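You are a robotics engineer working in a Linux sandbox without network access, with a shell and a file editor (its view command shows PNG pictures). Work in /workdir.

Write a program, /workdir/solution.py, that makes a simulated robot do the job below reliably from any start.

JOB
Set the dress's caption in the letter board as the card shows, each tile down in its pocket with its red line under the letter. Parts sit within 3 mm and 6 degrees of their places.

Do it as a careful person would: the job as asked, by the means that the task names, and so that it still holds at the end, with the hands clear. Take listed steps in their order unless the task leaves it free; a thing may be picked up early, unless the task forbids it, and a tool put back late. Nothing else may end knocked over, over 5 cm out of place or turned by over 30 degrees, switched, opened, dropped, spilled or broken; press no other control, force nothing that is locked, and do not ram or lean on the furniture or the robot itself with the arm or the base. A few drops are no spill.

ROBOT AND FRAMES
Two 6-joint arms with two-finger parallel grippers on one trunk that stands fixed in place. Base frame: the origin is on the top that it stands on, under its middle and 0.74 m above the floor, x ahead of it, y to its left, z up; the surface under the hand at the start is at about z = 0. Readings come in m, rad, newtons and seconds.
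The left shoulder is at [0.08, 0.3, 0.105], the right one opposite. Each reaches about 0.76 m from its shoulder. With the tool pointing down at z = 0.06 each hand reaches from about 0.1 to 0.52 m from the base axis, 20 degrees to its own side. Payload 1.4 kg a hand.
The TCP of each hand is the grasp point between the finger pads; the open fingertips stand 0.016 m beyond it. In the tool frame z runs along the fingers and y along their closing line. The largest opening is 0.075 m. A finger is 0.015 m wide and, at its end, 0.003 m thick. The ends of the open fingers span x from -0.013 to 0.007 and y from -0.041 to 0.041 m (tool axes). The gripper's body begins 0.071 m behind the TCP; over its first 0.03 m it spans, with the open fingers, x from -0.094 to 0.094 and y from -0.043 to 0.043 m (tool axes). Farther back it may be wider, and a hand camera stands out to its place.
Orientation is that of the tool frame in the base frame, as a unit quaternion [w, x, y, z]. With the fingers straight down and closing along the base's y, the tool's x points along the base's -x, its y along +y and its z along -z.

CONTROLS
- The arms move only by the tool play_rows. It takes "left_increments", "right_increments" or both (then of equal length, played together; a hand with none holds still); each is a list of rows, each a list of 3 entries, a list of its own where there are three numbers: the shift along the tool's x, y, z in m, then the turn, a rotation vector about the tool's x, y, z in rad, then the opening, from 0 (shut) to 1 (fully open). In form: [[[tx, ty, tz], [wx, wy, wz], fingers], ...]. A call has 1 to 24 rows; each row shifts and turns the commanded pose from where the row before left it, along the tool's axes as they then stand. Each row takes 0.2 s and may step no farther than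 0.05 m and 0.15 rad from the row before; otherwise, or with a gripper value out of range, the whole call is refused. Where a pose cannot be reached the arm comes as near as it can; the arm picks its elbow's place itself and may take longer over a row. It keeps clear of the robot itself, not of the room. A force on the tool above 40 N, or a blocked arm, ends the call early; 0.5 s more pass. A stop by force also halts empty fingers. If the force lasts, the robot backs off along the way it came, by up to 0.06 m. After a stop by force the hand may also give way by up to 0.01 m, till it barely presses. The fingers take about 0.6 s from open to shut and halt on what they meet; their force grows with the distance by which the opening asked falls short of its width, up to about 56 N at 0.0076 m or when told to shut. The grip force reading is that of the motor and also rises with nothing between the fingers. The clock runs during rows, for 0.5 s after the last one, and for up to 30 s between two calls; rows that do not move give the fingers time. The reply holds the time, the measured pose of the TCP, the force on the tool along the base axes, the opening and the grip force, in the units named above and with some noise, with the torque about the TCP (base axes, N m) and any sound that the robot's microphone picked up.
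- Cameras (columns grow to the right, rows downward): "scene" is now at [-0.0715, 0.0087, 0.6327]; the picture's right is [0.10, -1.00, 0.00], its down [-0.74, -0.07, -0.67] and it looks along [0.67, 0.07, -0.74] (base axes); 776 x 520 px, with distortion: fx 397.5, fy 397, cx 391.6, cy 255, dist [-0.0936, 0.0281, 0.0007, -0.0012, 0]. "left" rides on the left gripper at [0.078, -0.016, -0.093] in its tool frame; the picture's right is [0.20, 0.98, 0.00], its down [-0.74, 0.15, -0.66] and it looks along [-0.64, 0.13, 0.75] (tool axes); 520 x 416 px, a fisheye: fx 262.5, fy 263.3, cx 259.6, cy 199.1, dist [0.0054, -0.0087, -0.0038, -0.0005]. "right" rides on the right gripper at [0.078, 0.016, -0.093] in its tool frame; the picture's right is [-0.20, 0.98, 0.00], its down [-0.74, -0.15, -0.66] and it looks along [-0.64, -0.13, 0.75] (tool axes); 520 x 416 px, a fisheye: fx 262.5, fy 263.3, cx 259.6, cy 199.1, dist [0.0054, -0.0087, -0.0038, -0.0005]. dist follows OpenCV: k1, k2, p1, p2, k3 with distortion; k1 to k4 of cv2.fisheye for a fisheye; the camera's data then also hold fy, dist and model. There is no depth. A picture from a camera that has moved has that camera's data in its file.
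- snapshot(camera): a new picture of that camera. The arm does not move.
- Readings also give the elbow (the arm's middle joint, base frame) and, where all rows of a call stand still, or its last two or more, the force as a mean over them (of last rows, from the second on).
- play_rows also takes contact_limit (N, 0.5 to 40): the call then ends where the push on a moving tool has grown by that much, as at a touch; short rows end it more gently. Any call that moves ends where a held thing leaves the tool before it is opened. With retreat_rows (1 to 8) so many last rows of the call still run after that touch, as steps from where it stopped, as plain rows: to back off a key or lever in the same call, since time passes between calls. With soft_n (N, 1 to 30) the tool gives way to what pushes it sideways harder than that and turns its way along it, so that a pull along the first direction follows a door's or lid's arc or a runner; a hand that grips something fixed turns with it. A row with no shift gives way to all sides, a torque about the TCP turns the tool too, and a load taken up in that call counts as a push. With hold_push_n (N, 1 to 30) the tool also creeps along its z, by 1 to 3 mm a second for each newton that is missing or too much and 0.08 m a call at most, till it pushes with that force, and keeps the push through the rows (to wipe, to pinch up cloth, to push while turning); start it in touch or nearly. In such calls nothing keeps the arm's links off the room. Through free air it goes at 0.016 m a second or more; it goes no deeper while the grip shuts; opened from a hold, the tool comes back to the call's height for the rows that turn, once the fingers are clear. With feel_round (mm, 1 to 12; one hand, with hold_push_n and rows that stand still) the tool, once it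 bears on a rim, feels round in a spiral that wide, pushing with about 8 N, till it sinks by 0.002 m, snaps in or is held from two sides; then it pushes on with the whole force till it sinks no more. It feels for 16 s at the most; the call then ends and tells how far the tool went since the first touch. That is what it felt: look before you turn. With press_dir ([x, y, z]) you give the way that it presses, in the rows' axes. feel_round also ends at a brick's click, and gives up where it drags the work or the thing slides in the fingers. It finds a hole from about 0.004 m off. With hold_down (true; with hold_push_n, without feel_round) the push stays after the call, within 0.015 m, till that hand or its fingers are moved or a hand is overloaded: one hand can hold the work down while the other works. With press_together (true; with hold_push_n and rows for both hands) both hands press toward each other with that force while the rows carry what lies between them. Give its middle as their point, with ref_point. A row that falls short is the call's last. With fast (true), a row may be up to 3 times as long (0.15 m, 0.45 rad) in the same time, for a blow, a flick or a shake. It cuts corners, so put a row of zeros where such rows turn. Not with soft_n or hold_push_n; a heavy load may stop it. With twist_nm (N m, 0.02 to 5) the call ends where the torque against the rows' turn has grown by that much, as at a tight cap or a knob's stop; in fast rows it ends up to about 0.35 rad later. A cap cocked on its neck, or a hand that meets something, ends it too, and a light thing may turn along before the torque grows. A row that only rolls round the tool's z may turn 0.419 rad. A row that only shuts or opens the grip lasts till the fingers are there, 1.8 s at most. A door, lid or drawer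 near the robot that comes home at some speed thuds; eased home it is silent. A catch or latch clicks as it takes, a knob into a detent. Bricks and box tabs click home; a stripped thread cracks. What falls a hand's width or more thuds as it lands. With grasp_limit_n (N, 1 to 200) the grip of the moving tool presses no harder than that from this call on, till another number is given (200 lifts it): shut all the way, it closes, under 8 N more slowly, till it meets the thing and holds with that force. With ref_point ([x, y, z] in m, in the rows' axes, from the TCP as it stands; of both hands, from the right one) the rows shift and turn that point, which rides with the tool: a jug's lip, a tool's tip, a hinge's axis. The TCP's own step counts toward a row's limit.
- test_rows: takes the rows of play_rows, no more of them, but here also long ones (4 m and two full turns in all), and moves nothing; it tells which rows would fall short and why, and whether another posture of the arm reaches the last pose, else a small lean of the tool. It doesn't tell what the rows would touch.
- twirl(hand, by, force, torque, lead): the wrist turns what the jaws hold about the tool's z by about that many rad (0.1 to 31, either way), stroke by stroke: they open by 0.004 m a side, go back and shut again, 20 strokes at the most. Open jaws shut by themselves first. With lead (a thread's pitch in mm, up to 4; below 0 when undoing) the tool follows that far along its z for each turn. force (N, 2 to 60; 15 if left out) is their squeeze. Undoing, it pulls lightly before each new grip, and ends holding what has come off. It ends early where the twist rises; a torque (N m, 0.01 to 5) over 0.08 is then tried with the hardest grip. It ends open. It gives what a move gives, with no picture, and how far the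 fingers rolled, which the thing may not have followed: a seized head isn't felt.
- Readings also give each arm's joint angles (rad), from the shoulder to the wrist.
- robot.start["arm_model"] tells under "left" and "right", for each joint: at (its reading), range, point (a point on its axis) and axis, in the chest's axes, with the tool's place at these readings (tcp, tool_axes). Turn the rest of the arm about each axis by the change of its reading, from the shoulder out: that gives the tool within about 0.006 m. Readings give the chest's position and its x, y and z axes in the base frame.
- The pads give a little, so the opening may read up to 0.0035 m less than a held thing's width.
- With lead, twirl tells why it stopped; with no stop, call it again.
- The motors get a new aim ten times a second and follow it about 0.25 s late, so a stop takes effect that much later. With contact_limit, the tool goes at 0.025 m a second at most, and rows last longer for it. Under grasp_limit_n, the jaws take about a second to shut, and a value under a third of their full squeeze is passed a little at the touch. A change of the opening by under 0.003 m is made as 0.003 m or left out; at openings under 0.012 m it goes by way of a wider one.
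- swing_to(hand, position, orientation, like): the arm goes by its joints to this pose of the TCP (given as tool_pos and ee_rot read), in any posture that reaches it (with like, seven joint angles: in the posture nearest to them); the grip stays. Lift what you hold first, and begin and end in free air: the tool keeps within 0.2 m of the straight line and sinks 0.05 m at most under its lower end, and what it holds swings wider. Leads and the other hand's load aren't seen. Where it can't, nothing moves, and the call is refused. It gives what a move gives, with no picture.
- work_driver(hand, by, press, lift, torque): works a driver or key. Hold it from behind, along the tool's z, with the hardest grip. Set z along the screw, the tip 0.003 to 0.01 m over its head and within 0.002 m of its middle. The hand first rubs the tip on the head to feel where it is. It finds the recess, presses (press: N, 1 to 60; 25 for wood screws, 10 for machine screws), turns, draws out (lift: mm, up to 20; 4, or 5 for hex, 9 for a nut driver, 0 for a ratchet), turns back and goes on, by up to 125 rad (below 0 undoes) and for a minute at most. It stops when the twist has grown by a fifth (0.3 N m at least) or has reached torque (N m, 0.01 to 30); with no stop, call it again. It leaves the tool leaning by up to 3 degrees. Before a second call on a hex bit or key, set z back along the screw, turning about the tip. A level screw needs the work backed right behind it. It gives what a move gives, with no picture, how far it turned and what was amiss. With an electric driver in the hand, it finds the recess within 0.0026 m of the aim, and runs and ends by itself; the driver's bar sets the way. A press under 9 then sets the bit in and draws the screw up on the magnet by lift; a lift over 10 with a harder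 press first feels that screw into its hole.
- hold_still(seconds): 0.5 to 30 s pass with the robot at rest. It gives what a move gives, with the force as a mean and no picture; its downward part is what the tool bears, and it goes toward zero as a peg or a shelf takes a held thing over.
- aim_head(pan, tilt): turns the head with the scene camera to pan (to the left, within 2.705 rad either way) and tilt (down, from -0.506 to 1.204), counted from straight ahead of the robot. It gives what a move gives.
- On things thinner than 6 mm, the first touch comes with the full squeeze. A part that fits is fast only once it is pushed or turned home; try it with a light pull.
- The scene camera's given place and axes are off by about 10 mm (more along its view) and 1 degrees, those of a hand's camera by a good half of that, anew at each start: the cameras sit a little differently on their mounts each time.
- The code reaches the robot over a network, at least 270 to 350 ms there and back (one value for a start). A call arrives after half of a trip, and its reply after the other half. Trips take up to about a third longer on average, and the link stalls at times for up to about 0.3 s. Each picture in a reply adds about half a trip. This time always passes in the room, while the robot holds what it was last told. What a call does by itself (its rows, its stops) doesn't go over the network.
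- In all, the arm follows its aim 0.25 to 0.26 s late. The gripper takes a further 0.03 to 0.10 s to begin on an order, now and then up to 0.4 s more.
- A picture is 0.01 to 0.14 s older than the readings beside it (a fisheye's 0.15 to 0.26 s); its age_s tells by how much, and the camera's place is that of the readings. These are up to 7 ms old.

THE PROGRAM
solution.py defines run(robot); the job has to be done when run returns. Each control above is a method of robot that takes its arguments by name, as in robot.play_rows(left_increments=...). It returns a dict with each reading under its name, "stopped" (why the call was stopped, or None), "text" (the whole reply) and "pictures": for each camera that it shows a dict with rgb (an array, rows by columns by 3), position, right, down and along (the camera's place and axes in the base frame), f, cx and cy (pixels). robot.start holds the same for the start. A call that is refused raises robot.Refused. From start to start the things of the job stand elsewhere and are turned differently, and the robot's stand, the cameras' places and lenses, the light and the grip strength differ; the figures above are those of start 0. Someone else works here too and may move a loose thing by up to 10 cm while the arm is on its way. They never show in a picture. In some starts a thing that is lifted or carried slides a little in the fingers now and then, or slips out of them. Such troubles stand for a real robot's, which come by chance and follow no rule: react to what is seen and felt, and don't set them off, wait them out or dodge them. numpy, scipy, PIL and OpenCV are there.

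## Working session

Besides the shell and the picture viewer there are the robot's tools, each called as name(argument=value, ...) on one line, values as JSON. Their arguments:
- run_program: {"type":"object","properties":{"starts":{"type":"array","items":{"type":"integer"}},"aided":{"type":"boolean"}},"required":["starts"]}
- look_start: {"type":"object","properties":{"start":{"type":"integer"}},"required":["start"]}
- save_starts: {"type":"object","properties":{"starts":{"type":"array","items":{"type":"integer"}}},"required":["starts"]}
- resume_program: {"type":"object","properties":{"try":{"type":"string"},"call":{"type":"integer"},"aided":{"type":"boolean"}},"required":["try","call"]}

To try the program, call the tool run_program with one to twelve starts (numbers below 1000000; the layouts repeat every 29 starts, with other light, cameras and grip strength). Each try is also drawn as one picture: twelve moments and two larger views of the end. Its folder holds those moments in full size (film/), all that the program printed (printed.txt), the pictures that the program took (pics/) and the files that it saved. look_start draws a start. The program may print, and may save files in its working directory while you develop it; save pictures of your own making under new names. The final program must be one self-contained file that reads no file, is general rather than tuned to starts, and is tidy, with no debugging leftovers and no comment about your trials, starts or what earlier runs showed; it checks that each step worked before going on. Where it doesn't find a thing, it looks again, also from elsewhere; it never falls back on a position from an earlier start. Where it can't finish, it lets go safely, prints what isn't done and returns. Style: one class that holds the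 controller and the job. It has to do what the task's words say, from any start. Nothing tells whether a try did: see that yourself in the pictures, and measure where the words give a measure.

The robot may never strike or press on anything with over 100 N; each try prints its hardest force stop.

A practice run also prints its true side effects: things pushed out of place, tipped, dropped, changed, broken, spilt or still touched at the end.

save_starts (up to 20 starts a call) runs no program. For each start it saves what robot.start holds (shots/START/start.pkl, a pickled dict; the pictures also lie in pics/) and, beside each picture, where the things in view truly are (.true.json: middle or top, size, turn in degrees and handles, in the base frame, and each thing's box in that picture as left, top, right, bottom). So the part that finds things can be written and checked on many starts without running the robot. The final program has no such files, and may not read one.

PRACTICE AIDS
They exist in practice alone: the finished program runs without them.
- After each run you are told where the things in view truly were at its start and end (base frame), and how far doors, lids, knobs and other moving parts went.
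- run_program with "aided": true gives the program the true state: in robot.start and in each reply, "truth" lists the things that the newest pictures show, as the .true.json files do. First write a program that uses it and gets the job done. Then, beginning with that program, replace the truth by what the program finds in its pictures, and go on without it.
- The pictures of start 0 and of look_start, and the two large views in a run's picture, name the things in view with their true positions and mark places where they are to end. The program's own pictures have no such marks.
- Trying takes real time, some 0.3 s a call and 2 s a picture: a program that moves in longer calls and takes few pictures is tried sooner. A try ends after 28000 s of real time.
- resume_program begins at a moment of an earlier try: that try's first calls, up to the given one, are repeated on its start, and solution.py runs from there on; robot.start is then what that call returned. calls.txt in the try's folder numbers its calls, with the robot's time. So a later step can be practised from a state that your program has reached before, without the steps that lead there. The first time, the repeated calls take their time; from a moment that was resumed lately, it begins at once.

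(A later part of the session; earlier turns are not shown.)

```bash
cd /workdir/dev && cat src/e_class.py src/f_move.py
```

```text
# ---------------------------------------------------------------- the controller and the job

class Typesetter:
    """Drives both arms and sets the caption."""

    def __init__(self, robot):
        self.robot = robot
        self.arms = [Record(name=name, side=side, number=k, errors=slice(21 * k, 21 * k + 21), opening=FULL_OPENING,
                            mount=None, gains=None, view=None, tile=None, grip=None, parked=False)
                     for k, (name, side) in enumerate(SIDES.items())]
        self.state, self.covariance = np.zeros(len(SPREAD)), np.diag(SPREAD ** 2)
        self.grasps = grasp_table()
        self.hand, self.parting = hand_points()
        self.card, self.glyphs = None, {}
        self.tiles, self.filled = [], {}
        self.failed = np.zeros((len(POCKETS), 2, len(self.grasps.pose)))
        self.board_lost, self.order, self.mishaps = True, None, 0
        self.spots = face_grid([0.36, 0.56], 0.03, TILE[2]).reshape(-1, 3) + [0.46, 0, 0]
        self.unseen = np.ones(len(self.spots), bool)
        self.take_readings(robot.start)

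    # ------------------------------------------------------------ where things truly are

    def take_readings(self, reply):
        for arm in self.arms:
            arm.read = shift(*reply[arm.name + "_tool_pos"])
            arm.read[:3, :3] = Rotation.from_quat(np.roll(reply[arm.name + "_ee_rot"], -1)).as_matrix()
            arm.width, arm.angles = reply[arm.name + "_gripper_width"], reply[arm.name + "_joint angles"]

    def tool(self, arm, joints=None, state=None):
        """True pose of a hand's TCP, now or where its joints read as given."""
        errors = (self.state if state is None else state)[arm.errors]
        joints = backward(arm.side, arm.read) if joints is None else joints
        return shift(*errors[FOOT]) @ forward(arm.side, joints + errors[OFFSETS] + errors[PLAY]) @ twist(errors[TOOL])

    def joints(self, arm, poses):
        """What the joints read at true poses of the TCP, and how far they stay within their range."""
        errors = self.state[arm.errors]
        true = backward(arm.side, shift(*-errors[FOOT]) @ poses @ inverse(twist(errors[TOOL])))
        read = true - errors[OFFSETS] - errors[PLAY]
        return read, np.minimum(read - JOINT_RANGE[:, 0], JOINT_RANGE[:, 1] - read).min(-1)

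    def board(self, state=None):
        return flat(*(self.state if state is None else state)[BOARD])

    def card_pose(self):
        return self.card.told @ twist(self.state[HEAD]) @ self.card.relative

    def seat(self, pocket):
        """Pose of a tile that is down in a pocket."""
        return self.board() @ shift(*POCKETS[pocket], POCKET_FLOOR)

    def boxes(self, without=None, filled=None):
        """What a hand has to keep off."""
        boxes = [(shift(0.06, 0.3 * side, 0), size) for side in (1, -1)
                 for size in ([0.085, 0.085, 0.16], [0.1, 0.24, 0.025])]
        if self.card:
            boxes += [(self.card_pose() @ shift(0, 0, -CARD_STAND), [*2 * (PANEL_HALF + CARD_BORDER), CARD_STAND + 0.005]),
                      (self.board(), [*2 * BOARD_HALF, BOARD_TOP])]
        boxes += [(self.seat(pocket), TILE) for pocket in (self.filled if filled is None else filled)]
        return boxes + [(tile.pose, TILE) for tile in self.tiles if tile is not without]

    def body(self, arm, opening):
        """Points on a hand and its camera, for one opening or for several."""
        hand = self.hand + np.multiply.outer(opening, self.parting)
        camera = camera_points(arm.side)
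        return np.concatenate([hand, np.broadcast_to(camera, hand.shape[:-2] + camera.shape)], -2)

    # ------------------------------------------------------------ planning

    def reach_cost(self, arm, poses):
        """Cost of the postures for poses of the tool and for lifting from them."""
        room = np.minimum(*(self.joints(arm, shift(0, 0, lift) @ poses)[1] for lift in (0, 0.018)))
        inside = (room > 0.04) & (poses[..., 1, 3] * arm.side > -np.minimum(0.5 * poses[..., 0, 3] + 0.03, 0.22))
        return np.where(inside, 3 * np.maximum(0.2 - room, 0), np.inf)

    def hold_costs(self, pose, costs, gap, boxes):
        """Cost of each grasp of each arm on a tile at pose; infinite where it does not reach or fit."""
        poses = pose @ self.grasps.pose
        costs = costs + [self.reach_cost(arm, poses) for arm in self.arms]
        for arm, cost in zip(self.arms, costs):
            able = np.flatnonzero(np.isfinite(cost))
            for some in np.array_split(able[np.argsort(cost[able])], len(able) // 250 + 1):
                if len(some) and cost[some[0]] > cost.min() + 1.5:
                    cost[some] = np.inf
                    continue
                room = clearance(poses[some], self.body(arm, self.grasps.width[some] + 2 * gap), boxes)
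                cost[some] += np.where(room > 0, 150 * np.maximum(0.003 - room, 0), np.inf)
        return costs

    def pick_costs(self, tile):
        return self.hold_costs(tile.pose, self.grasps.to_pick + tile.failed, 0.004, self.boxes(tile))

    def insert_costs(self, pocket, tile=None, filled=None):
        costs = self.grasps.to_insert + self.failed[pocket]
        return self.hold_costs(self.seat(pocket), costs, 0.002, self.boxes(tile, filled))

    def blame(self, failed, plan, weight=1.0):
        """Make a plan's grasp, and those like it, dearer after it has failed."""
        grasps = self.grasps
        alike = np.linalg.norm(grasps.pose - grasps.pose[plan.grasp], axis=(1, 2)) < 0.15
        failed[plan.arm.number] += weight * (0.5 * alike + 0.5 * (grasps.quarter == grasps.quarter[plan.grasp]))

    def free_places(self, tile):
        """Poses on the table where a tile can be put down to be gripped anew."""
        spots = self.spots[(self.spots[:, 0] < 0.6) & (np.abs(self.spots[:, 1]) < 0.45)]
        for box in self.boxes(tile):
            spots = spots[distance_to(box, spots) > 0.042]
        return flat(spots[:, :1], spots[:, 1:2], np.arange(12) * np.pi / 6).reshape(-1, 4, 4)

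    def best_of_each_side(self, costs):
        """For each arm and each side of the tile, the cheapest grasp: arm, grasp and cost."""
        for number, quarter in product(range(2), range(4)):
            row = np.where(self.grasps.quarter == quarter, costs[number], np.inf)
            if np.isfinite(row.min()):
                yield self.arms[number], row.argmin(), row.min()

    def plan_stopover(self, tile, picks, inserts):
        """The cheapest way to put a tile down where it can be gripped as its pocket needs."""
        places, grasps, boxes = self.free_places(tile), self.grasps, self.boxes(tile)
        firsts, seconds = ([(arm, grasp, cost + self.reach_cost(arm, places @ grasps.pose[grasp]))
                            for arm, grasp, cost in self.best_of_each_side(costs)] for costs in (picks, inserts))
        travel = apart(places, tile.pose) + apart(places, self.board())
        best = Record(cost=np.inf)
        for (arm, grasp, put), (taker, regrasp, take) in product(firsts, seconds):
            costs = put + take + travel + grasps.to_pick[regrasp] + 0.8
            order = np.argsort(costs)[:40]
            order = order[costs[order] < best.cost]
            if len(order):
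                for hand, k in ((arm, grasp), (taker, regrasp)):
                    gap = clearance(places[order] @ grasps.pose[k], self.body(hand, grasps.width[k] + 0.016), boxes)
                    costs[order[gap < 0.002]] = np.inf
                choice = order[costs[order].argmin()]
                if costs[choice] < best.cost:
                    best = Record(cost=costs[choice], tile=tile, arm=arm, grasp=grasp, place=places[choice], pocket=None)
        return best

    def plan_tile(self, tile, pocket):
        """The cheapest next move that brings a tile toward a pocket."""
        picks, inserts = self.pick_costs(tile), self.insert_costs(pocket, tile)
        costs = picks + inserts
        number, grasp = np.unravel_index(costs.argmin(), costs.shape)
        direct = Record(cost=costs.min(), tile=tile, arm=self.arms[number], grasp=grasp, pocket=pocket,
                        place=levelled(tile.pose))
        if direct.cost <= picks.min() + inserts.min() + 1.0:
            return direct
        return min(direct, self.plan_stopover(tile, picks, inserts), key=lambda plan: plan.cost)

    def pocket_order(self):
        """The open pockets, so that none is walled in by those before it."""
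        left, order = set(self.glyphs) - set(self.filled), []
        while left:
            costs = {pocket: self.insert_costs(pocket, filled={*self.filled, *left} - {pocket}).min() for pocket in left}
            easy = sorted(left, key=lambda pocket: (costs[pocket], self.seat(pocket)[0, 3]))
            easy = [pocket for pocket in easy if pocket == easy[0] or costs[pocket] < costs[easy[0]] + 0.3]
            left, order = left - set(easy), order + easy
        return order[::-1]

    # ------------------------------------------------------------ moving

    def stay(self, arm):
        """Command a hand to where it is; that ends any push, and makes the command known."""
        arm.command = arm.read
        orientation = np.roll(Rotation.from_matrix(arm.read[:3, :3]).as_quat(), 1)
        with suppress(self.robot.Refused):
            self.take_readings(self.robot.swing_to(hand=arm.name, position=arm.read[:3, 3].tolist(),
                                                   orientation=orientation.tolist(), like=list(arm.angles)))

    def play(self, arm, way, pace=0.03, **options):
        """Lead a hand along a way given by the joints' readings; False if it was stopped or held up."""
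        rows, before = [], backward(arm.side, arm.read)
        for pose in forward(arm.side, np.clip(way, *JOINT_RANGE.T)):
            step = untwist(inverse(arm.command) @ pose)
            count = int(max(np.linalg.norm(step[:3]) / pace, np.linalg.norm(step[3:]) / 0.13)) + 1
            for remaining in range(count, 0, -1):
                step = untwist(inverse(arm.command) @ pose) / remaining
                arm.command = arm.command @ twist(step)
                rows.append(([step[:3].tolist(), step[3:].tolist(), float(arm.opening / FULL_OPENING)], arm.command))
        followed = True
        while rows and followed:
            (increments, commands), rows = zip(*rows[:24]), rows[24:]
            reply = self.robot.play_rows(**{arm.name + "_increments": list(increments)}, **options)
            self.take_readings(reply)
            followed = not reply["stopped"] and np.linalg.norm((commands[-1] - arm.read)[:3, 3]) < 0.018
        if not followed:
            self.stay(arm)
            self.note_mishap()
        kept = 0.85 * np.exp(-np.abs(backward(arm.side, arm.read) - before) / 0.2)
        self.forget(np.arange(len(SPREAD))[arm.errors][PLAY], kept)
        return followed

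    def note_mishap(self):
        self.mishaps += 1
        if self.mishaps == 25:
            raise RuntimeError("the hands are held up again and again")

    def forget(self, entries, kept):
        """Keep only a part of what is known about some of the calibrated errors."""
        scale = np.ones(len(SPREAD))
        scale[entries] = kept
        self.state *= scale
        self.covariance = self.covariance * np.outer(scale, scale) + np.diag((1 - scale ** 2) * SPREAD ** 2)

    def set_fingers(self, arm, opening):
        arm.opening = min(opening, FULL_OPENING)
        self.play(arm, [backward(arm.side, arm.command)] * (2 if opening else 4), grasp_limit_n=GRIP_FORCE)

    def glide(self, arm, poses):
        """Move slowly through true poses."""
        return self.play(arm, self.joints(arm, np.array(poses))[0], pace=0.01)

    def nudge(self, arm, goal, tolerance=0.001):
        """Move a short way to a true pose; a fading wobble frees the joints from their friction."""
        beat = np.arange(7)
        wobble = 0.0025 * (1 - beat / 6) * np.array([np.cos(2.4 * beat), np.sin(2.4 * beat), (-1) ** beat])
        lead = np.zeros(3)
        for _ in range(2):
            if not self.glide(arm, shift(*(wobble + lead[:, None])) @ goal):
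                return False
            miss = (goal - self.tool(arm))[:3, 3]
            if np.abs(miss / [1, 1, 2]).max() < tolerance:
                break
            lead = np.clip(0.7 * miss, -0.003, 0.003)
        return True

    def above(self, arm, pose, height):
        """A pose higher up, drawn toward the arm's foot as far as its reach demands."""
        inward = [0.06, 0.3 * arm.side] - pose[:2, 3]
        pulls = np.outer(np.arange(0, 0.08, 0.004), inward / np.linalg.norm(inward))
        options = shift(*pulls.T, height) @ pose
        room = self.joints(arm, options)[1]
        return options[np.argmax(np.minimum(room, 0.04))]

    def rise(self, arm, height):
        """Lift a hand out from among the tiles, at first straight up."""
        return self.glide(arm, [self.above(arm, self.tool(arm), lift) for lift in (min(height, 0.018), height)])

    def moving_points(self, arm):
        """Points on a hand and on the tile that it holds."""
        if arm.tile:
            return np.concatenate([self.body(arm, arm.width), apply(arm.grip, box_corners(TILE))])
        return self.body(arm, max(arm.opening, arm.width))

    def route(self, arm, goal):
        """Joint readings along a low way to a true pose that keeps off everything, or None."""
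        ends = np.array([backward(arm.side, arm.read), self.joints(arm, goal)[0]])
        share = np.linspace(0, 1, int(np.abs(ends[1] - ends[0]).max() / 0.09) + 3)
        arch = np.sqrt(np.abs(np.sin(np.pi * share)))
        direct = ends[0] + np.outer(share, ends[1] - ends[0])
        poses = self.tool(arm, direct)
        level = np.interp(share, (0, 1), poses[[0, -1], 2, 3]) - poses[:, 2, 3]
        ways = [self.joints(arm, shift(0, 0, level + lift * arch) @ poses) for lift in (0, 0.01, 0.02, 0.04)]
        ways = [joints for joints, room in ways if room[1:].min() > 0]
        ways += [direct - np.outer(arch, [0, back, 0, 0, 0, 0]) for back in (0, 0.05, 0.1, 0.2, 0.35)]
        points, boxes = self.moving_points(arm), self.boxes()
        gaps = [clearance(self.tool(arm, joints), points, boxes) for joints in ways]
        wanted = np.minimum(np.interp(share, (0, 1), gaps[0][[0, -1]]) - 0.002, 0.011)
        spare = [min((gap - wanted).min(), 0) for gap in gaps]
        best = np.argmax(spare)
        return ways[best][1:] if spare[best] > -0.006 and gaps[0][-1] > -0.004 else None

    def travel(self, arm, goal):
        """Take a hand to a true pose through free air; False if it did not get there."""
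        if apply(self.tool(arm), self.moving_points(arm))[:, 2].min() < CARRY_HEIGHT - 0.012:
            self.rise(arm, 0.025)
        for via in ([], [shift(0.27, 0.2 * arm.side, 0.11) @ aimed(-0.4 * arm.side, 0.1)]):
            for pose in via + [goal]:
                way = self.route(arm, pose)
                if way is None:
                    break
                if not self.play(arm, way):
                    return False
            else:
                return True
        self.note_mishap()
        return False

    def go(self, arm, goal):
        """Travel with one hand, once the other is out of its way."""
        other = self.arms[1 - arm.number]
        self.park(other)
        arm.parked = False
        return other.parked and self.travel(arm, goal)

    def park(self, arm):
        """Take a hand out of the way of the other one and of the head's camera."""
        goal = shift(0.22, 0.4 * arm.side, 0.12) @ aimed(0.55 * arm.side, 0)
        arm.parked = arm.parked or self.travel(arm, goal) or self.rise(arm, 0.04) and self.travel(arm, goal)
```

```bash
cd /workdir/dev && cat src/g_see.py
```

```text
    # ------------------------------------------------------------ seeing

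    def picture(self, camera):
        return make_view(self.robot.snapshot(camera=camera)["pictures"][camera])

    def board_model(self, eye):
        return board_edges(eye, [pocket for pocket in range(len(POCKETS)) if pocket not in self.filled])

    def tile_shadows(self, view, poses, grow=3):
        return shadow(view, [apply(inverse(view.pose) @ pose, box_corners(TILE)) for pose in poses], grow)

    def sight_board(self, view, camera, hidden):
        """Correct the calibration by the board in a picture; camera(state) is where that was taken."""
        board = self.board()
        pivot = (inverse(board) @ view.pose)[:3, 3]
        expected = inverse(view.pose) @ board @ shift(*pivot)
        rate = 1e5 * np.array([untwist(inverse(camera(state) @ expected) @ self.board(state) @ shift(*pivot))
                               for state in self.state + 1e-5 * np.eye(len(SPREAD))]).T
        spread = rate @ self.covariance @ rate.T
        sigma = np.sqrt(np.diag(spread)) + np.repeat([0.001, 0.004], 3)
        fit = search_model(view, board, self.board_model, np.minimum(sigma, 0.05), 30 if sigma.max() > 0.025 else 5,
                           hidden, pivot, 0.75)
        if fit.share < 0.45 or fit.count < 40 or not board_agrees(view, fit.pose, hidden):
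            return False
        spread += inverse(fit.information + np.eye(6)) + np.diag(np.repeat([0.0002, 0.001], 3) ** 2)
        if fit.offset @ np.linalg.solve(spread, fit.offset) > 60:
            return False
        gain = self.covariance @ rate.T @ inverse(spread)
        self.state += gain @ fit.offset
        self.covariance -= gain @ spread @ gain.T
        view.pose = camera(self.state)
        return True

    def look_from_head(self):
        """Find the board, and the card if it is yet to be read, with the hands out of the way."""
        for arm in self.arms:
            self.park(arm)
        self.covariance += np.diag((0.1 * SPREAD) ** 2)
        for pan, tilt in [(0, 0.72), (0, 0.9), (0.25, 0.8), (-0.25, 0.8), (0, 0.5)]:
            self.robot.aim_head(pan=pan, tilt=tilt)
            view = self.picture("scene")
            view.pose = view.told @ twist(self.state[HEAD])
            view.image *= white_balance(view)
            hidden = np.zeros(view.image.shape[:2], np.uint8)
            fit = find_board(view, self.board_model, hidden)
            if fit:
                self.forget(BOARD, 0)
                self.state[BOARD] = *fit.pose[:2, 3], yaw_of(fit.pose)
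                self.board_lost = not self.sight_board(view, lambda state: view.told @ twist(state[HEAD]), hidden)
                self.order = None
            pose = None if self.card or self.board_lost else find_card(view)
            if pose is not None:
                self.card = Record(told=view.told, relative=inverse(view.pose) @ pose)
                self.glyphs = read_card(view, pose)
            if self.glyphs and not self.board_lost:
                return
        raise RuntimeError("the board or the card is not to be found")

    def find_fingers(self, arm):
        """Measure where a hand's camera sits by where it shows the fingers."""
        self.set_fingers(arm, FULL_OPENING)
        edges = finger_edges(arm.width)
        for heading in (0, -0.5, 0.5, -1):
            if heading:
                self.go(arm, shift(0.3, 0.35 * arm.side, 0.12) @ aimed(heading * arm.side, 0))
            view = self.picture(arm.name)
            arm.gains = white_balance(view)
            view.image *= arm.gains
            view.pose = inverse(arm.read) @ view.told
            fit = search_model(view, np.eye(4), lambda eye: edges, [0.005] * 3 + [0.004] * 3, 25, pivot=view.pose[:3, 3])
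            if fit.share > 0.65:
                arm.mount = inverse(fit.pose) @ view.pose
                return
        raise RuntimeError(f"the {arm.name} camera does not show its fingers")

    def look(self, arm):
        """A picture from a hand's camera; where it shows the board, that corrects the calibration."""
        def camera(state):
            return self.tool(arm, joints, state) @ arm.mount

        joints = backward(arm.side, arm.read)
        view = arm.view = self.picture(arm.name)
        view.pose = camera(self.state)
        view.image *= arm.gains
        view.hand = shadow(view, [apply(inverse(arm.mount), shape) for shape in hand_shapes(arm.width)], 3)
        card = box_corners([*2 * (PANEL_HALF + CARD_BORDER), 0])
        view.hidden = view.hand | shadow(view, [apply(inverse(view.pose) @ self.card_pose(), card)], 2)
        if arm.tile:
            view.hidden |= self.tile_shadows(view, [self.tool(arm) @ arm.grip], 5)
        tiles = [self.seat(pocket) for pocket in self.filled] + [tile.pose for tile in self.tiles]
        hidden = view.hidden | self.tile_shadows(view, tiles)
        edges = apply(self.board(), self.board_model((inverse(self.board()) @ view.pose)[:3, 3])[:, :3])
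        some, plain = (self.shows(view, view.pose, edges, hidden, 0.4, steepness).sum() for steepness in (0.15, 0.3))
        self.covariance[BOARD, BOARD] += np.diag([0.0002, 0.0002, 0.001]) ** 2
        view.board = some >= 45 and self.sight_board(view, camera, hidden)
        self.board_lost = not view.board and (self.board_lost or plain >= 100)
        return view

    @staticmethod
    def shows(view, cameras, points, hidden, distance=0.33, steepness=0.42, border=15):
        """Which points a camera at some poses shows well."""
        way = cameras[..., None, :3, 3] - points
        length = np.linalg.norm(way, axis=-1)
        pixels = project(view, apply(inverse(cameras), points))
        return ((length < distance) & (way[..., 2] > steepness * length) & in_picture(view, pixels, border)
                & (sample(hidden, pixels) == 0))

    def shows_tile(self, view, pose, distance, steepness, border=15):
        face = apply(pose, face_grid(TILE[:2] / 2, 0.005, TILE[2]).reshape(-1, 3))
        return self.shows(view, view.pose, face, view.hidden, distance, steepness, border).all()

    def read_tile(self, view, pose):
        """How like a tile's glyph is to that of each pocket."""
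        glyph = read_glyph(view, pose)
        return {pocket: likeness(glyph, model) for pocket, model in self.glyphs.items()}

    def tiles_in(self, view):
        """Poses and readings of the loose tiles that a picture shows face up."""
        seated = self.tile_shadows(view, [self.seat(pocket) for pocket in self.filled], 1)
        for pixels in red_lines(view, view.hidden | seated):
            found = []
            for height in (0, BOARD_TOP - 0.002, POCKET_FLOOR + TILE[2]):
                foot = np.append(on_plane(view, pixels.mean(0), height + TILE[2])[0], 0)
                on_board = distance_to((self.board(), [*2 * BOARD_HALF, 0]), foot[None])[0] < 1e-6
                if np.linalg.norm(foot - view.pose[:3, 3]) > (0.33 if height else 0.43) or on_board and not height:
                    continue
                fit = tile_at_line(view, pixels, height, view.hidden)
                if fit and fit.share > 0.6 and fit.count > 25:
                    scores = self.read_tile(view, fit.pose)
                    if max(scores.values()) > (LEGIBLE if height else 0.6):
                        found.append((fit.count * (1 if height else 1.2), fit.pose, scores))
                    if fit.clear and found:
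                        break
            if found:
                yield max(found, key=lambda sighting: sighting[0])[1:]

    def note_tiles(self, view):
        """Bring the list of loose tiles up to date with a picture."""
        seen = []
        for pose, scores in self.tiles_in(view):
            near = sorted((tile for tile in self.tiles if np.linalg.norm((tile.pose - pose)[:3, 3]) < 0.026),
                          key=lambda tile: apart(tile.pose, pose))
            tile = near[0] if near else Record(quality=0, failed=np.zeros(self.failed.shape[1:]), printed=None)
            self.tiles = [other for other in self.tiles if not any(other is old for old in near)] + [tile]
            seen.append(tile)
            way = view.pose[:3, 3] - apply(pose, np.array([[0, 0, TILE[2]]]))[0]
            legible = max(scores.values()) > LEGIBLE and self.shows_tile(view, pose, 1, 0, 3)
            quality = way[2] / (way @ way) * (1 if legible else 0.01)
            if quality > tile.quality or legible and np.linalg.norm(way) < 0.22:
                tile.pose = pose
            if quality > tile.quality:
                tile.scores, tile.quality = scores, quality
                tile.printed = learn_print(view, pose) if legible else None
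        for tile in list(self.tiles):
            if not any(tile is other for other in seen) and self.shows_tile(view, tile.pose, 0.26, 0.35):
                fit = fit_tile(view, tile.pose, view.hidden, LYING, tile.printed)
                if fit.clear:
                    tile.pose = fit.pose
                else:
                    self.lose(tile)
        self.unseen &= ~self.shows(view, view.pose, self.spots, cv2.dilate(view.hidden, np.ones((41, 41))), border=35)

    def lose(self, tile):
        """Strike a tile off the list, and mark its surroundings to be searched."""
        self.tiles = [other for other in self.tiles if other is not tile]
        self.unseen |= np.linalg.norm(self.spots[:, :2] - tile.pose[:2, 3], axis=1) < 0.14

    def outlooks(self, arm):
        """Poses, well above everything, from which a hand can look about."""
        pan, reach, z, heading, tilt = np.array(list(product(
            np.arange(-1.5, 0.7, 0.3) * arm.side, np.arange(0.14, 0.6, 0.07), (0.1, 0.15),
            np.arange(-1.5, 1.6, 0.5), (-0.35, 0, 0.35, 0.7)))).T
        poses = shift(0.06 + reach * np.cos(pan), 0.3 * arm.side + reach * np.sin(pan), z) @ aimed(pan + heading, tilt)
        across = poses[:, 1, 3] * arm.side
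        poses = poses[(self.joints(arm, poses)[1] > 0.15) & (across > -0.05) & (across < 0.45) & (poses[:, 0, 3] > 0.17)]
        return poses[clearance(poses, self.body(arm, FULL_OPENING), self.boxes()) > 0.035]

    def calibrate(self, arm):
        """Look at the board in several postures, to learn how far the arm is from its readings."""
        self.find_fingers(arm)
        view = self.look(arm)
        visited, sightings = [], 0
        while sightings < 5:
            if len(visited) > 14:
                raise RuntimeError(f"the {arm.name} camera does not show the board")
            if self.board_lost:
                self.look_from_head()
            poses = self.outlooks(arm)
            pockets = apply(self.board(), np.column_stack([POCKETS, np.full(len(POCKETS), BOARD_TOP)]))
            shown = self.shows(view, poses @ arm.mount, pockets, view.hand).mean(1)
            joints = self.joints(arm, poses)[0]
            novelty = np.min([np.linalg.norm(joints - old, axis=1) for old in visited], 0) if visited else 1
            best = np.argmax(shown ** 2 * novelty)
            visited.append(joints[best])
            if self.go(arm, poses[best]):
                view = self.look(arm)
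                sightings += view.board
                if view.board:
                    self.note_tiles(view)

    def tour(self, points, pending, distance=0.33):
        """Pictures from the hands that between them show the pending points, which they strike off."""
        for arm in sorted(self.arms, key=lambda arm: arm.parked):
            poses = self.outlooks(arm)
            hand = cv2.dilate(arm.view.hand, np.ones((41, 41)))
            shown = self.shows(arm.view, poses @ arm.mount, points, hand, distance, border=45)
            for _ in range(20):
                turns = np.abs(self.joints(arm, poses)[0] - backward(arm.side, arm.read)).max(1)
                gains = (shown & pending & (points[:, 1] * arm.side > -0.04)).sum(1)
                best = np.argmax(gains / (1 + 0.3 * turns))
                if gains[best] <= 0.002 * len(points):
                    break
                if self.go(arm, poses[best]):
                    pending &= ~shown[best]
                    yield self.look(arm)
                    if self.board_lost:
                        self.look_from_head()
                shown[best] = False

    def survey(self, until):
        """Look over the unseen parts of the table till a condition holds."""
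        if not until():
            for view in self.tour(self.spots, self.unseen):
                self.note_tiles(view)
                if until():
                    break
```

```bash
cd /workdir/dev && cat src/h_job.py; cat tail.py; cat build.sh; cat lib.py; cat sm.sh
```

```text
    # ------------------------------------------------------------ handling tiles

    def holds(self, arm):
        return 0.014 < arm.width < 0.056

    def pick(self, plan):
        """Take up a tile; False if it is not as planned or does not come."""
        arm, tile, planned = plan.arm, plan.tile, plan.tile.pose
        grasp, width = self.grasps.pose[plan.grasp], self.grasps.width[plan.grasp]
        arm.opening = min(width + 0.02, FULL_OPENING)
        if not self.go(arm, self.above(arm, planned @ grasp, CARRY_HEIGHT)):
            self.blame(tile.failed, plan)
            return False
        self.note_tiles(self.look(arm))
        openings = np.minimum(width + np.array([0.02, 0.016, 0.012, 0.008]), FULL_OPENING)
        room = clearance(np.array([tile.pose @ grasp] * 4), self.body(arm, openings), self.boxes(tile))
        moved = untwist(inverse(planned) @ tile.pose)
        if (self.board_lost or not any(other is tile for other in self.tiles) or room.max() < -0.003
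                or np.abs(moved).max() > 0.2 or np.abs(moved[:3]).max() > 0.012):
            self.blame(tile.failed, plan, 0.2)
            return False
        arm.opening = openings[np.argmax(room > min(room.max() - 0.0005, 0.004))]
        if self.straddle(arm, tile, grasp) and self.grab(arm, tile):
            return True
        self.blame(tile.failed, plan)
        self.rise(arm, CARRY_HEIGHT)
        self.note_tiles(self.look(arm))
        return False

    def straddle(self, arm, tile, grasp):
        """Bring the open fingers down on both sides of a tile, by sight."""
        sigma = LYING if tile.pose[2, 3] < 0.006 else PERCHED
        for lift in (0.018, 0, 0, 0):
            if not self.nudge(arm, shift(0, 0, lift) @ tile.pose @ grasp, 0.002):
                return False
            view = self.look(arm)
            fit = follow_tile(view, tile.pose, view.hidden, 0.6 * sigma, tile.printed)
            if not fit.found:
                return False
            tile.pose = fit.pose
            miss = np.abs(tile.pose @ grasp - self.tool(arm))[:3, 3]
            if np.all(miss < [0.0025, 0.0025, 0.0018]):
                break
        return miss.max() < 0.004

    def grab(self, arm, tile):
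        """Shut the fingers on a tile and lift it."""
        grip, opening = inverse(self.tool(arm)) @ tile.pose, arm.opening
        self.set_fingers(arm, 0)
        if not self.holds(arm):
            self.set_fingers(arm, opening)
            return False
        self.tiles = [other for other in self.tiles if other is not tile]
        arm.tile, arm.grip = tile, squared(grip)
        self.rise(arm, max(CARRY_HEIGHT - tile.pose[2, 3], 0.025))
        return self.watch(arm)

    def watch(self, arm):
        """Look how the held tile sits in the fingers, and where the board is; False if the tile is gone."""
        if not self.holds(arm):
            arm.tile.pose = self.tool(arm) @ arm.grip
            self.lose(arm.tile)
            arm.tile = None
            return False
        view = self.look(arm)
        across = np.abs(arm.grip[1, :3]) > 0.7
        sigma = np.concatenate([np.where(across, 0.0005, 0.0015), np.where(across, 0.03, 0.007)])
        fit = follow_tile(view, self.tool(arm) @ squared(arm.grip), None, sigma, arm.tile.printed, BOARD_TOP + 0.001)
        if fit.found:
            arm.grip = inverse(self.tool(arm)) @ fit.pose
        return True

    def carry(self, arm, pose):
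        """Take the held tile to just over a pose; False if it did not get there."""
        arrived = self.go(arm, self.above(arm, pose @ inverse(arm.grip), CARRY_HEIGHT - pose[2, 3]))
        return self.watch(arm) and arrived

    def let_go(self, arm, gap):
        """Open the fingers a little and draw them off the tile."""
        tile, arm.tile = arm.tile, None
        tile.pose = self.tool(arm) @ arm.grip
        self.set_fingers(arm, np.abs(arm.grip[1, :3]) @ TILE + 2 * gap)
        self.rise(arm, CARRY_HEIGHT)
        return tile

    def put_down(self, arm, wish):
        """Put the held tile on a free place of the table, as near as may be to the pose wished."""
        place, tried = wish, []
        for _ in range(4):
            places = self.free_places(None)
            poses = places @ inverse(arm.grip)
            costs = np.linalg.norm(places - wish, axis=1) @ [0.1, 0.1, 0, 1] + 0.1 * self.reach_cost(arm, poses)
            costs += sum(apart(places, old) < 0.02 for old in tried)
            order = np.argsort(costs)[:200]
            room = clearance(poses[order], self.body(arm, arm.width + 0.012), self.boxes())
            place = places[order[np.argmin(costs[order] + 100 * np.maximum(0.002 - room, 0))]]
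            tried.append(place)
            arrived = self.carry(arm, place)
            if not arm.tile:
                return
            self.note_tiles(arm.view)
            if arrived and all(distance_to(box, place[None, :3, 3])[0] > 0.028 for box in self.boxes()):
                break
        else:
            place = levelled(self.tool(arm) @ arm.grip)
        self.glide(arm, shift(0, 0, [0.018, 0.006, 0, -0.004, -0.002]) @ place @ inverse(arm.grip))
        tile = self.let_go(arm, 0.006)
        tile.pose = levelled(tile.pose)
        self.tiles.append(tile)
        self.note_tiles(self.look(arm))

    def insertion_fits(self, arm, pocket):
        """Whether the tile can go into a pocket as it now sits in the fingers."""
        poses = shift(0, 0, [0.002, 0.012]) @ self.seat(pocket) @ inverse(arm.grip)
        return (pocket in self.pockets_for(arm.tile) and self.joints(arm, poses)[1].min() > 0.005
                and clearance(poses, self.body(arm, arm.width), self.boxes()).min() > -0.0005)

    def offset_from(self, pocket, pose):
        """Where a tile is from its seat: the shift and turn, with the height of its highest lower corner."""
        relative = inverse(self.seat(pocket)) @ pose
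        offset = untwist(relative)
        offset[2] = apply(relative, box_corners(TILE)[::2])[:, 2].max()
        return offset

    def align(self, arm, pocket):
        """Bring the held tile just over its pocket; False if the tile or the board gets away."""
        self.glide(arm, [self.seat(pocket) @ shift(0, 0, 0.022) @ inverse(arm.grip)])
        for _ in range(4):
            goal = self.seat(pocket) @ shift(0, 0, BOARD_TOP - POCKET_FLOOR + 0.004) @ inverse(arm.grip)
            followed = self.nudge(arm, goal)
            if not self.watch(arm) or self.board_lost or not followed:
                return False
            offset = self.offset_from(pocket, self.tool(arm) @ arm.grip)
            if np.abs(offset[:2]).max() < 0.001 and np.abs(offset[3:]).max() < 0.04:
                break
        return np.abs(offset[:2]).max() < 0.004

    def press_in(self, arm, pocket):
        """Lower the held tile, circling a little so that it finds the pocket; False if it stays on the rim."""
        aim = np.zeros(2)
        beat = np.arange(16)
        depth = np.interp(beat, (0, 2, 9, 13, 15), (0.006, 0.002, -0.001, -0.006, -0.002))
        for widest in (0.002, 0.003, 0.0045):
            radius = widest * np.interp(beat, (1, 5, 9, 14), (0, 1, 1, 0))
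            way = shift(aim[0] + radius * np.cos(1.3 * beat), aim[1] + radius * np.sin(1.3 * beat), depth)
            followed = self.glide(arm, self.seat(pocket) @ way @ inverse(arm.grip))
            if not self.watch(arm) or self.board_lost or not followed:
                return False
            offset = self.offset_from(pocket, self.tool(arm) @ arm.grip)
            if offset[2] < 0.0045 and np.abs(offset[:2]).max() < 0.003:
                return True
            aim = np.clip(aim - offset[:2], -0.003, 0.003)
        return False

    def insert(self, arm, pocket):
        """Set the held tile in a pocket; it stays in the hand if it will not go in."""
        for _ in range(4):
            if self.board_lost:
                self.look_from_head()
            if not arm.tile or not self.insertion_fits(arm, pocket):
                return
            if not self.carry(arm, self.seat(pocket)) or self.board_lost or not self.insertion_fits(arm, pocket):
                continue
            if self.align(arm, pocket) and self.press_in(arm, pocket):
                self.filled[pocket] = self.let_go(arm, 0.003)
                self.check_pocket(pocket, self.look(arm))
                return
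            self.rise(arm, CARRY_HEIGHT - POCKET_FLOOR)

    def is_seated(self, pocket, pose):
        return np.all(np.abs(self.offset_from(pocket, pose)) < [0.0028, 0.0028, 0.004, 0.1, 0.1, 0.1])

    def check_pocket(self, pocket, view):
        """Strike a pocket off the filled ones if a picture shows that its tile is not down in it."""
        tile, seat = self.filled[pocket], self.seat(pocket)
        if not view.board or not self.shows_tile(view, seat, 0.3, 0.25, 5):
            return
        fit = follow_tile(view, seat, view.hidden, SEATED, tile.printed, BOARD_TOP + 0.001)
        if fit.found and self.is_seated(pocket, fit.pose):
            return
        del self.filled[pocket]
        tile.pose, self.order = fit.pose, None
        self.tiles.append(tile)
        self.note_tiles(view)

    # ------------------------------------------------------------ the job

    def pockets_for(self, tile):
        """The open pockets in which the card shows a tile's glyph."""
        least = max(max(tile.scores.values()) - 0.035, LEGIBLE - 0.05)
        return [pocket for pocket, score in tile.scores.items() if score > least and pocket not in self.filled]

    def all_found(self):
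        """Whether a loose tile is known for each open pocket."""
        fits = np.array([[pocket in self.pockets_for(tile) for tile in self.tiles] for pocket in self.glyphs])
        return fits[linear_sum_assignment(fits, maximize=True)].sum() + len(self.filled) == len(self.glyphs)

    def adopt_seated(self):
        """Count the loose tiles that are down in a right pocket as set."""
        for tile in list(self.tiles):
            for pocket in self.pockets_for(tile):
                if self.is_seated(pocket, tile.pose):
                    self.filled[pocket] = tile
                    self.tiles = [other for other in self.tiles if other is not tile]

    def next_plan(self):
        """The next move: tiles that lie on something are cleared away, then the pockets are filled."""
        for tile in self.tiles:
            if tile.pose[2, 3] > 0.008:
                picks = self.pick_costs(tile)
                plan = self.plan_stopover(tile, picks, picks)
                if plan.cost < 14:
                    return plan
        if self.order is None:
            self.order = self.pocket_order()
        for pocket in self.order:
            plans = [self.plan_tile(tile, pocket) for tile in self.tiles if pocket in self.pockets_for(tile)]
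            plan = min(plans, key=lambda plan: plan.cost, default=None)
            if plan and plan.cost < 12:
                return plan
        return None

    def follow_plan(self, plan):
        arm = plan.arm
        if not self.pick(plan):
            return
        if plan.pocket is not None:
            self.insert(arm, plan.pocket)
            if plan.pocket not in self.filled:
                self.blame(self.failed[plan.pocket], plan, 0.6)
        if arm.tile:
            self.put_down(arm, plan.place)

    def inspect(self):
        """Look at all the set tiles once more."""
        faces = apply(self.board(), np.column_stack([POCKETS, np.full(len(POCKETS), POCKET_FLOOR + TILE[2])]))
        for view in self.tour(faces, np.isin(np.arange(len(POCKETS)), list(self.filled)), 0.24):
            for pocket in list(self.filled):
                if self.shows_tile(view, self.seat(pocket), 0.26, 0.4, 25):
                    self.check_pocket(pocket, view)

    def set_caption(self):
        for arm in self.arms:
            self.stay(arm)
        self.look_from_head()
        for arm in self.arms:
            self.calibrate(arm)
        searches = 0
        for _ in range(5 * len(self.glyphs)):
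            if self.board_lost:
                self.look_from_head()
            self.survey(self.all_found)
            self.adopt_seated()
            if len(self.filled) == len(self.glyphs):
                self.inspect()
                if len(self.filled) == len(self.glyphs):
                    return
            elif plan := self.next_plan():
                self.follow_plan(plan)
            elif searches < 2:
                searches += 1
                self.unseen[:] = True
                self.survey(lambda: False)
            else:
                return

    def run(self):
        try:
            self.set_caption()
        except (RuntimeError, self.robot.Refused) as trouble:
            print("Stopped:", trouble)
        for arm in self.arms:
            if arm.tile:
                self.put_down(arm, levelled(self.tool(arm) @ arm.grip))
            self.park(arm)
        for pocket in sorted(set(self.glyphs) - set(self.filled)):
            print(f"Not done: no tile is set in row {pocket // 7 + 1}, place {pocket % 7 + 1}.")


def run(robot):
    Typesetter(robot).run()


# ======== practice-only logging
import pickle as _pk, time as _tm, traceback as _tb
_CAP=1700
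_LOG=[]; _MV=[]; _J=[None]; _T=[]; _N=[0]; _NAMES=dict(zip([0,1,2,3,4,5,7,8,9,10,11,14,15,16,18,19,20],'VELVETDRESS£55U26')); _C={}; _W=[_tm.time()]
class _Cap(BaseException): pass
def _f(a,k=1e3): return np.array2string(np.asarray(a,float)*k,precision=1,floatmode='fixed',suppress_small=True,max_line_width=200)
def _mm(v): return _f(np.r_[v[:3]*1e3,np.degrees(v[3:])],1)
def _p(*a): _T.append(f'{_N[0]:4d} '+' '.join(map(str,a)))
def _c(k): _C[k]=_C.get(k,0)+1
class _Robot:
    def __init__(s,r): s.r=r; s.start=r.start; s.Refused=r.Refused; s.last=r.start
    def __getattr__(s,n):
        def f(**k):
            if _N[0]>_CAP or _tm.time()-_W[0]>3000: raise _Cap()
            try: rep=getattr(s.r,n)(**k)
            except s.Refused as e: _p('REFUSED',n,str(e)[:150]); _c('refused'); raise
            _N[0]+=1; s.last=rep
            if n=='play_rows':
                a=[a for a in _J[0].arms if a.name+'_increments' in k][0]
                _MV.append(dict(call=_N[0],arm=a.name,rows=k[a.name+'_increments'],t=rep['t'],q=rep[a.name+'_joint angles'],pos=rep[a.name+'_tool_pos'],cmd=a.command,force=rep[a.name+'_ft_force'],w=rep[a.name+'_gripper_width'],gf=rep[a.name+'_gripper_force'],text=rep['text'][:500] if rep['stopped'] or np.linalg.norm(a.command[:3,3]-rep[a.name+'_tool_pos'])>.012 else ''))
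            if rep.get('stopped'): _p('STOPPED',rep['stopped'][:120]); _c('stop')
            for l in rep.get('text','').split('\n'):
                if 'short' in l or 'sound' in l or 'thud' in l: _p('TEXT',l[:200]); _c('text')
            return rep
        return f
def _wrap(name,before=None,after=None):
    old=getattr(Typesetter,name)
    def new(s,*a,**k):
        x=before(s,*a,**k) if before else None
        r=old(s,*a,**k)
        if after: after(s,r,x,*a,**k)
        return r
    setattr(Typesetter,name,new)
def _nm(t): return _NAMES.get(max(t.scores,key=t.scores.get),'?')
def _gr(s,k): G=s.grasps; return f'q{G.quarter[k]} tilt{np.degrees(np.arccos(-G.pose[k,2,2]))*np.sign(-G.pose[k][2,0]):.0f} inc{np.degrees(np.arcsin(G.pose[k,2,1])):.0f} w{G.width[k]*1e3:.0f}'
_FIT=[None]; _sm=search_model
def search_model(*a,**k):
    _FIT[0]=r=_sm(*a,**k); return r
_FT=[None]; _ft=follow_tile
def follow_tile(view,pose,*a,**k):
    _FT[0]=r=_ft(view,pose,*a,**k); _LOG[-1].setdefault('fits',[]).append(r.pose)
    _p('    tile','clear' if r.clear else 'found' if r.found else 'NOTFOUND',f'{r.share:.2f} {r.count}',_mm(untwist(inverse(pose)@r.pose))); r.found or _c('unfit'); return r
def _pre_look(s,arm): _FIT[0]=None
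def _look(s,v,x,arm):
    f=_FIT[0]
    _LOG.append(dict(call=_N[0],arm=arm.name,pose=v.pose,tool=s.tool(arm),board=s.board(),seen=v.board,grip=arm.grip if arm.tile else None,filled=set(s.filled),width=arm.width,mount=arm.mount,read=arm.read,told=v.told,tiles=[t.pose for t in s.tiles],card=s.card_pose(),state=s.state.copy(),gains=arm.gains))
    _p('  look',arm.name[0],'board',bool(v.board),'LOST'*bool(s.board_lost),f and f'{f.share:.2f} {f.count}',_mm(f.offset) if f and f.count else '')
_wrap('look',_pre_look,_look)
_wrap('look_from_head',None,lambda s,r,x:(_c('head'),_p('HEAD board',_f(s.state[BOARD]*[1e3,1e3,57.3],1),len(s.glyphs))))
_wrap('calibrate',None,lambda s,r,x,arm:_p('CAL',arm.name,_f(s.state[arm.errors][:6],57.3),_f(s.state[arm.errors][FOOT]),_f(s.state[arm.errors][TOOL]),'tiles',len(s.tiles)))
_wrap('survey',lambda s,w:_N[0],lambda s,r,x,w:_N[0]>x and (_c('survey'),_p('SURVEY',_N[0]-x,len(s.tiles),'of',len(s.glyphs)-len(s.filled),' '.join(f'{_nm(t)}:{max(t.scores.values()):.2f}({t.pose[0,3]*1e3:.0f},{t.pose[1,3]*1e3:.0f},{t.pose[2,3]*1e3:.0f})' for t in s.tiles))))
_wrap('pick',lambda s,p:_p('PICK',_nm(p.tile),_f(p.tile.pose[:3,3]),p.arm.name,_gr(s,p.grasp),'->',p.pocket if p.pocket is not None else _f(p.place[:2,3]),f'cost {p.cost:.1f}'),lambda s,r,x,p:(_c('pick' if r else 'nopick'),_p(' picked',r,p.arm.width,_mm(untwist(s.grasps.pose[p.grasp]@p.arm.grip)) if r else '')))
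_wrap('insert',None,lambda s,r,x,arm,p:(_c('in' if p in s.filled else 'notin'),_p('INSERT',p,p in s.filled)))
_wrap('press_in',None,lambda s,r,x,arm,p:(r or _c('nopress'),_p(' press',r)))
_wrap('align',None,lambda s,r,x,arm,p:(r or _c('noalign'),_p(' align',r)))
_wrap('put_down',None,lambda s,r,x,*a:(_c('down'),_p('PUT DOWN')))
_wrap('inspect',None,lambda s,r,x:(_c('inspect'),_p('INSPECTED',len(s.filled))))
_wrap('lose',None,lambda s,r,x,t:(_c('lose'),_p('LOSE',_nm(t),_f(t.pose[:3,3]))))
_wrap('note_mishap',lambda s:(_c('mishap'),_p('MISHAP')))
_wrap('watch',None,lambda s,r,x,arm:_LOG[-1].update(grip=arm.grip) if r else (_c('drop'),_p('DROPPED')))
_wrap('travel',None,lambda s,r,x,arm,g:r or (_c('nogo'),_p('TRAVEL FAILED',arm.name,_f(g[:3,3]),_mm(untwist(inverse(g)@s.tool(arm))))))
_wrap('nudge',lambda s,*a:_N[0],lambda s,r,x,arm,g,*a:_p('   nudge',_N[0]-x,_f(s.tool(arm)[:3,3]-g[:3,3]),'lead',_f(arm.command[:3,3]-arm.read[:3,3])))
_wrap('check_pocket',lambda s,p,v:_FT.__setitem__(0,None),lambda s,r,x,p,v:(p in s.filled or _c('unset'),_p('  CHECK',p,'skipped' if _FT[0] is None else 'ok' if p in s.filled else 'BAD')))
_of=Typesetter.offset_from
def _off(s,p,pose):
    r=_of(s,p,pose)
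    if abs(r[:2]).max()<.02: _p('    offset',_mm(r))
    return r
Typesetter.offset_from=_off
def run(robot):
    J=_J[0]=Typesetter(_Robot(robot)); t=_tm.process_time(); _W[0]=_tm.time()
    try: J.run()
    except _Cap: print('CAPPED')
    finally:
        print('filled',len(J.filled),'calls',_N[0],'cpu',round(_tm.process_time()-t),'wall',round(_tm.time()-_W[0]),_C)
        open('trace.txt','w').write('\n'.join(_T)+'\n'); _pk.dump(_LOG,open('log.pkl','wb')); _pk.dump(_MV,open('moves.pkl','wb'))
#!/bin/bash
cd /workdir/dev
if [ "$1" = final ]; then cat src/[a-y]_*.py > ../solution.py; else cat src/[a-y]_*.py tail.py $1 > ../solution.py; fi
python -m py_compile ../solution.py && wc -l ../solution.py
import glob,pickle,json,os,sys,time
open('/workdir/dev/out/all.py','w').write(''.join(open(_f).read() for _f in sorted(glob.glob('/workdir/dev/src/[a-y]_*.py'))))
exec(compile(open('/workdir/dev/out/all.py').read(),'/workdir/dev/out/all.py','exec'))
np.set_printoptions(precision=4,suppress=True,linewidth=170)
def load(s): return pickle.load(open(f'/workdir/shots/{s}/start.pkl','rb'))
def truth(s):
    T={}
    for c in ['scene','left','right']:
        for t in json.load(open(f'/workdir/shots/{s}/pics/000_{c}.true.json'))['things']: T[(t['name'],tuple(t['centre']))]=t
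    P=lambda t:flat(t['centre'][0],t['centre'][1],np.radians(t['yaw']))
    return [P(t) for t in T.values() if t['name']=='letter board'][0],[P(t) for t in T.values() if t['name']!='letter board']
def bgr(im,k=1,g=1): return cv2.resize(np.clip(im*g,0,255).astype(np.uint8)[...,::-1],None,fx=k,fy=k,interpolation=cv2.INTER_CUBIC)
def dots(im,uv,k=1,c=(0,0,255),r=1):
    for u in uv.reshape(-1,2):
        if abs(u).max()<3000: cv2.circle(im,tuple(np.int32(np.round(((u+.5)*k-.5)*8))),r*8,c,-1,cv2.LINE_AA,3)
def grid(ims,n,name='a'):
    H=max(i.shape[0] for i in ims); W=max(i.shape[1] for i in ims); out=[]
    for i in ims:
        if i.ndim==2: i=np.repeat(i[...,None],3,2)
        c=np.zeros((H,W,3),np.uint8); c[:i.shape[0],:i.shape[1]]=i; out.append(c)
    while len(out)%n: out.append(np.zeros((H,W,3),np.uint8))
    cv2.imwrite(f'/workdir/dev/out/{name}.png',np.vstack([np.hstack(out[k:k+n]) for k in range(0,len(out),n)]))
def mm(T): 
    v=untwist(T); return np.round(np.r_[v[:3]*1e3,np.degrees(v[3:])],1)
def scatter(x,y,g=None,xr=None,yr=None,title='',size=(420,280)):
    W,H=size; im=np.full((H,W,3),255,np.uint8); x=np.asarray(x,float); y=np.asarray(y,float)
    xr=xr or (x.min(),x.max()); yr=yr or (y.min(),y.max()); g=np.zeros(len(x),int) if g is None else g
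    P=lambda a,b:(int((a-xr[0])/(xr[1]-xr[0])*(W-20)+10),int(H-10-(b-yr[0])/(yr[1]-yr[0])*(H-20)))
    cv2.line(im,P(xr[0],0),P(xr[1],0),(180,)*3); cv2.line(im,P(0,yr[0]),P(0,yr[1]),(180,)*3); cv2.rectangle(im,(0,0),(W-1,H-1),0)
    for a,b,k in zip(x,y,g): cv2.circle(im,P(np.clip(a,*xr),np.clip(b,*yr)),2,[(0,0,255),(0,160,0),(255,0,0),(0,0,0),(200,0,200),(0,160,220)][int(k)%6],-1)
    cv2.putText(im,f'{title} x{np.round(xr,1)} y{np.round(yr,1)}',(4,14),0,.42,0); return im
#!/bin/bash
grep -E "PICK|picked False|INSERT .* False|STOPPED|MISHAP|TRAVEL|LOSE|HEAD|SURVEY|BAD|DROP|TEXT|REFUSED|CAL|press False|align False" /workdir/runs/$1/trace.txt | sed -E 's/\.[0-9]([] ])/\1/g; s/ +/ /g; s/ inc-?0 / /; s/ w3[08]//' | cut -c1-${2:-110}
```

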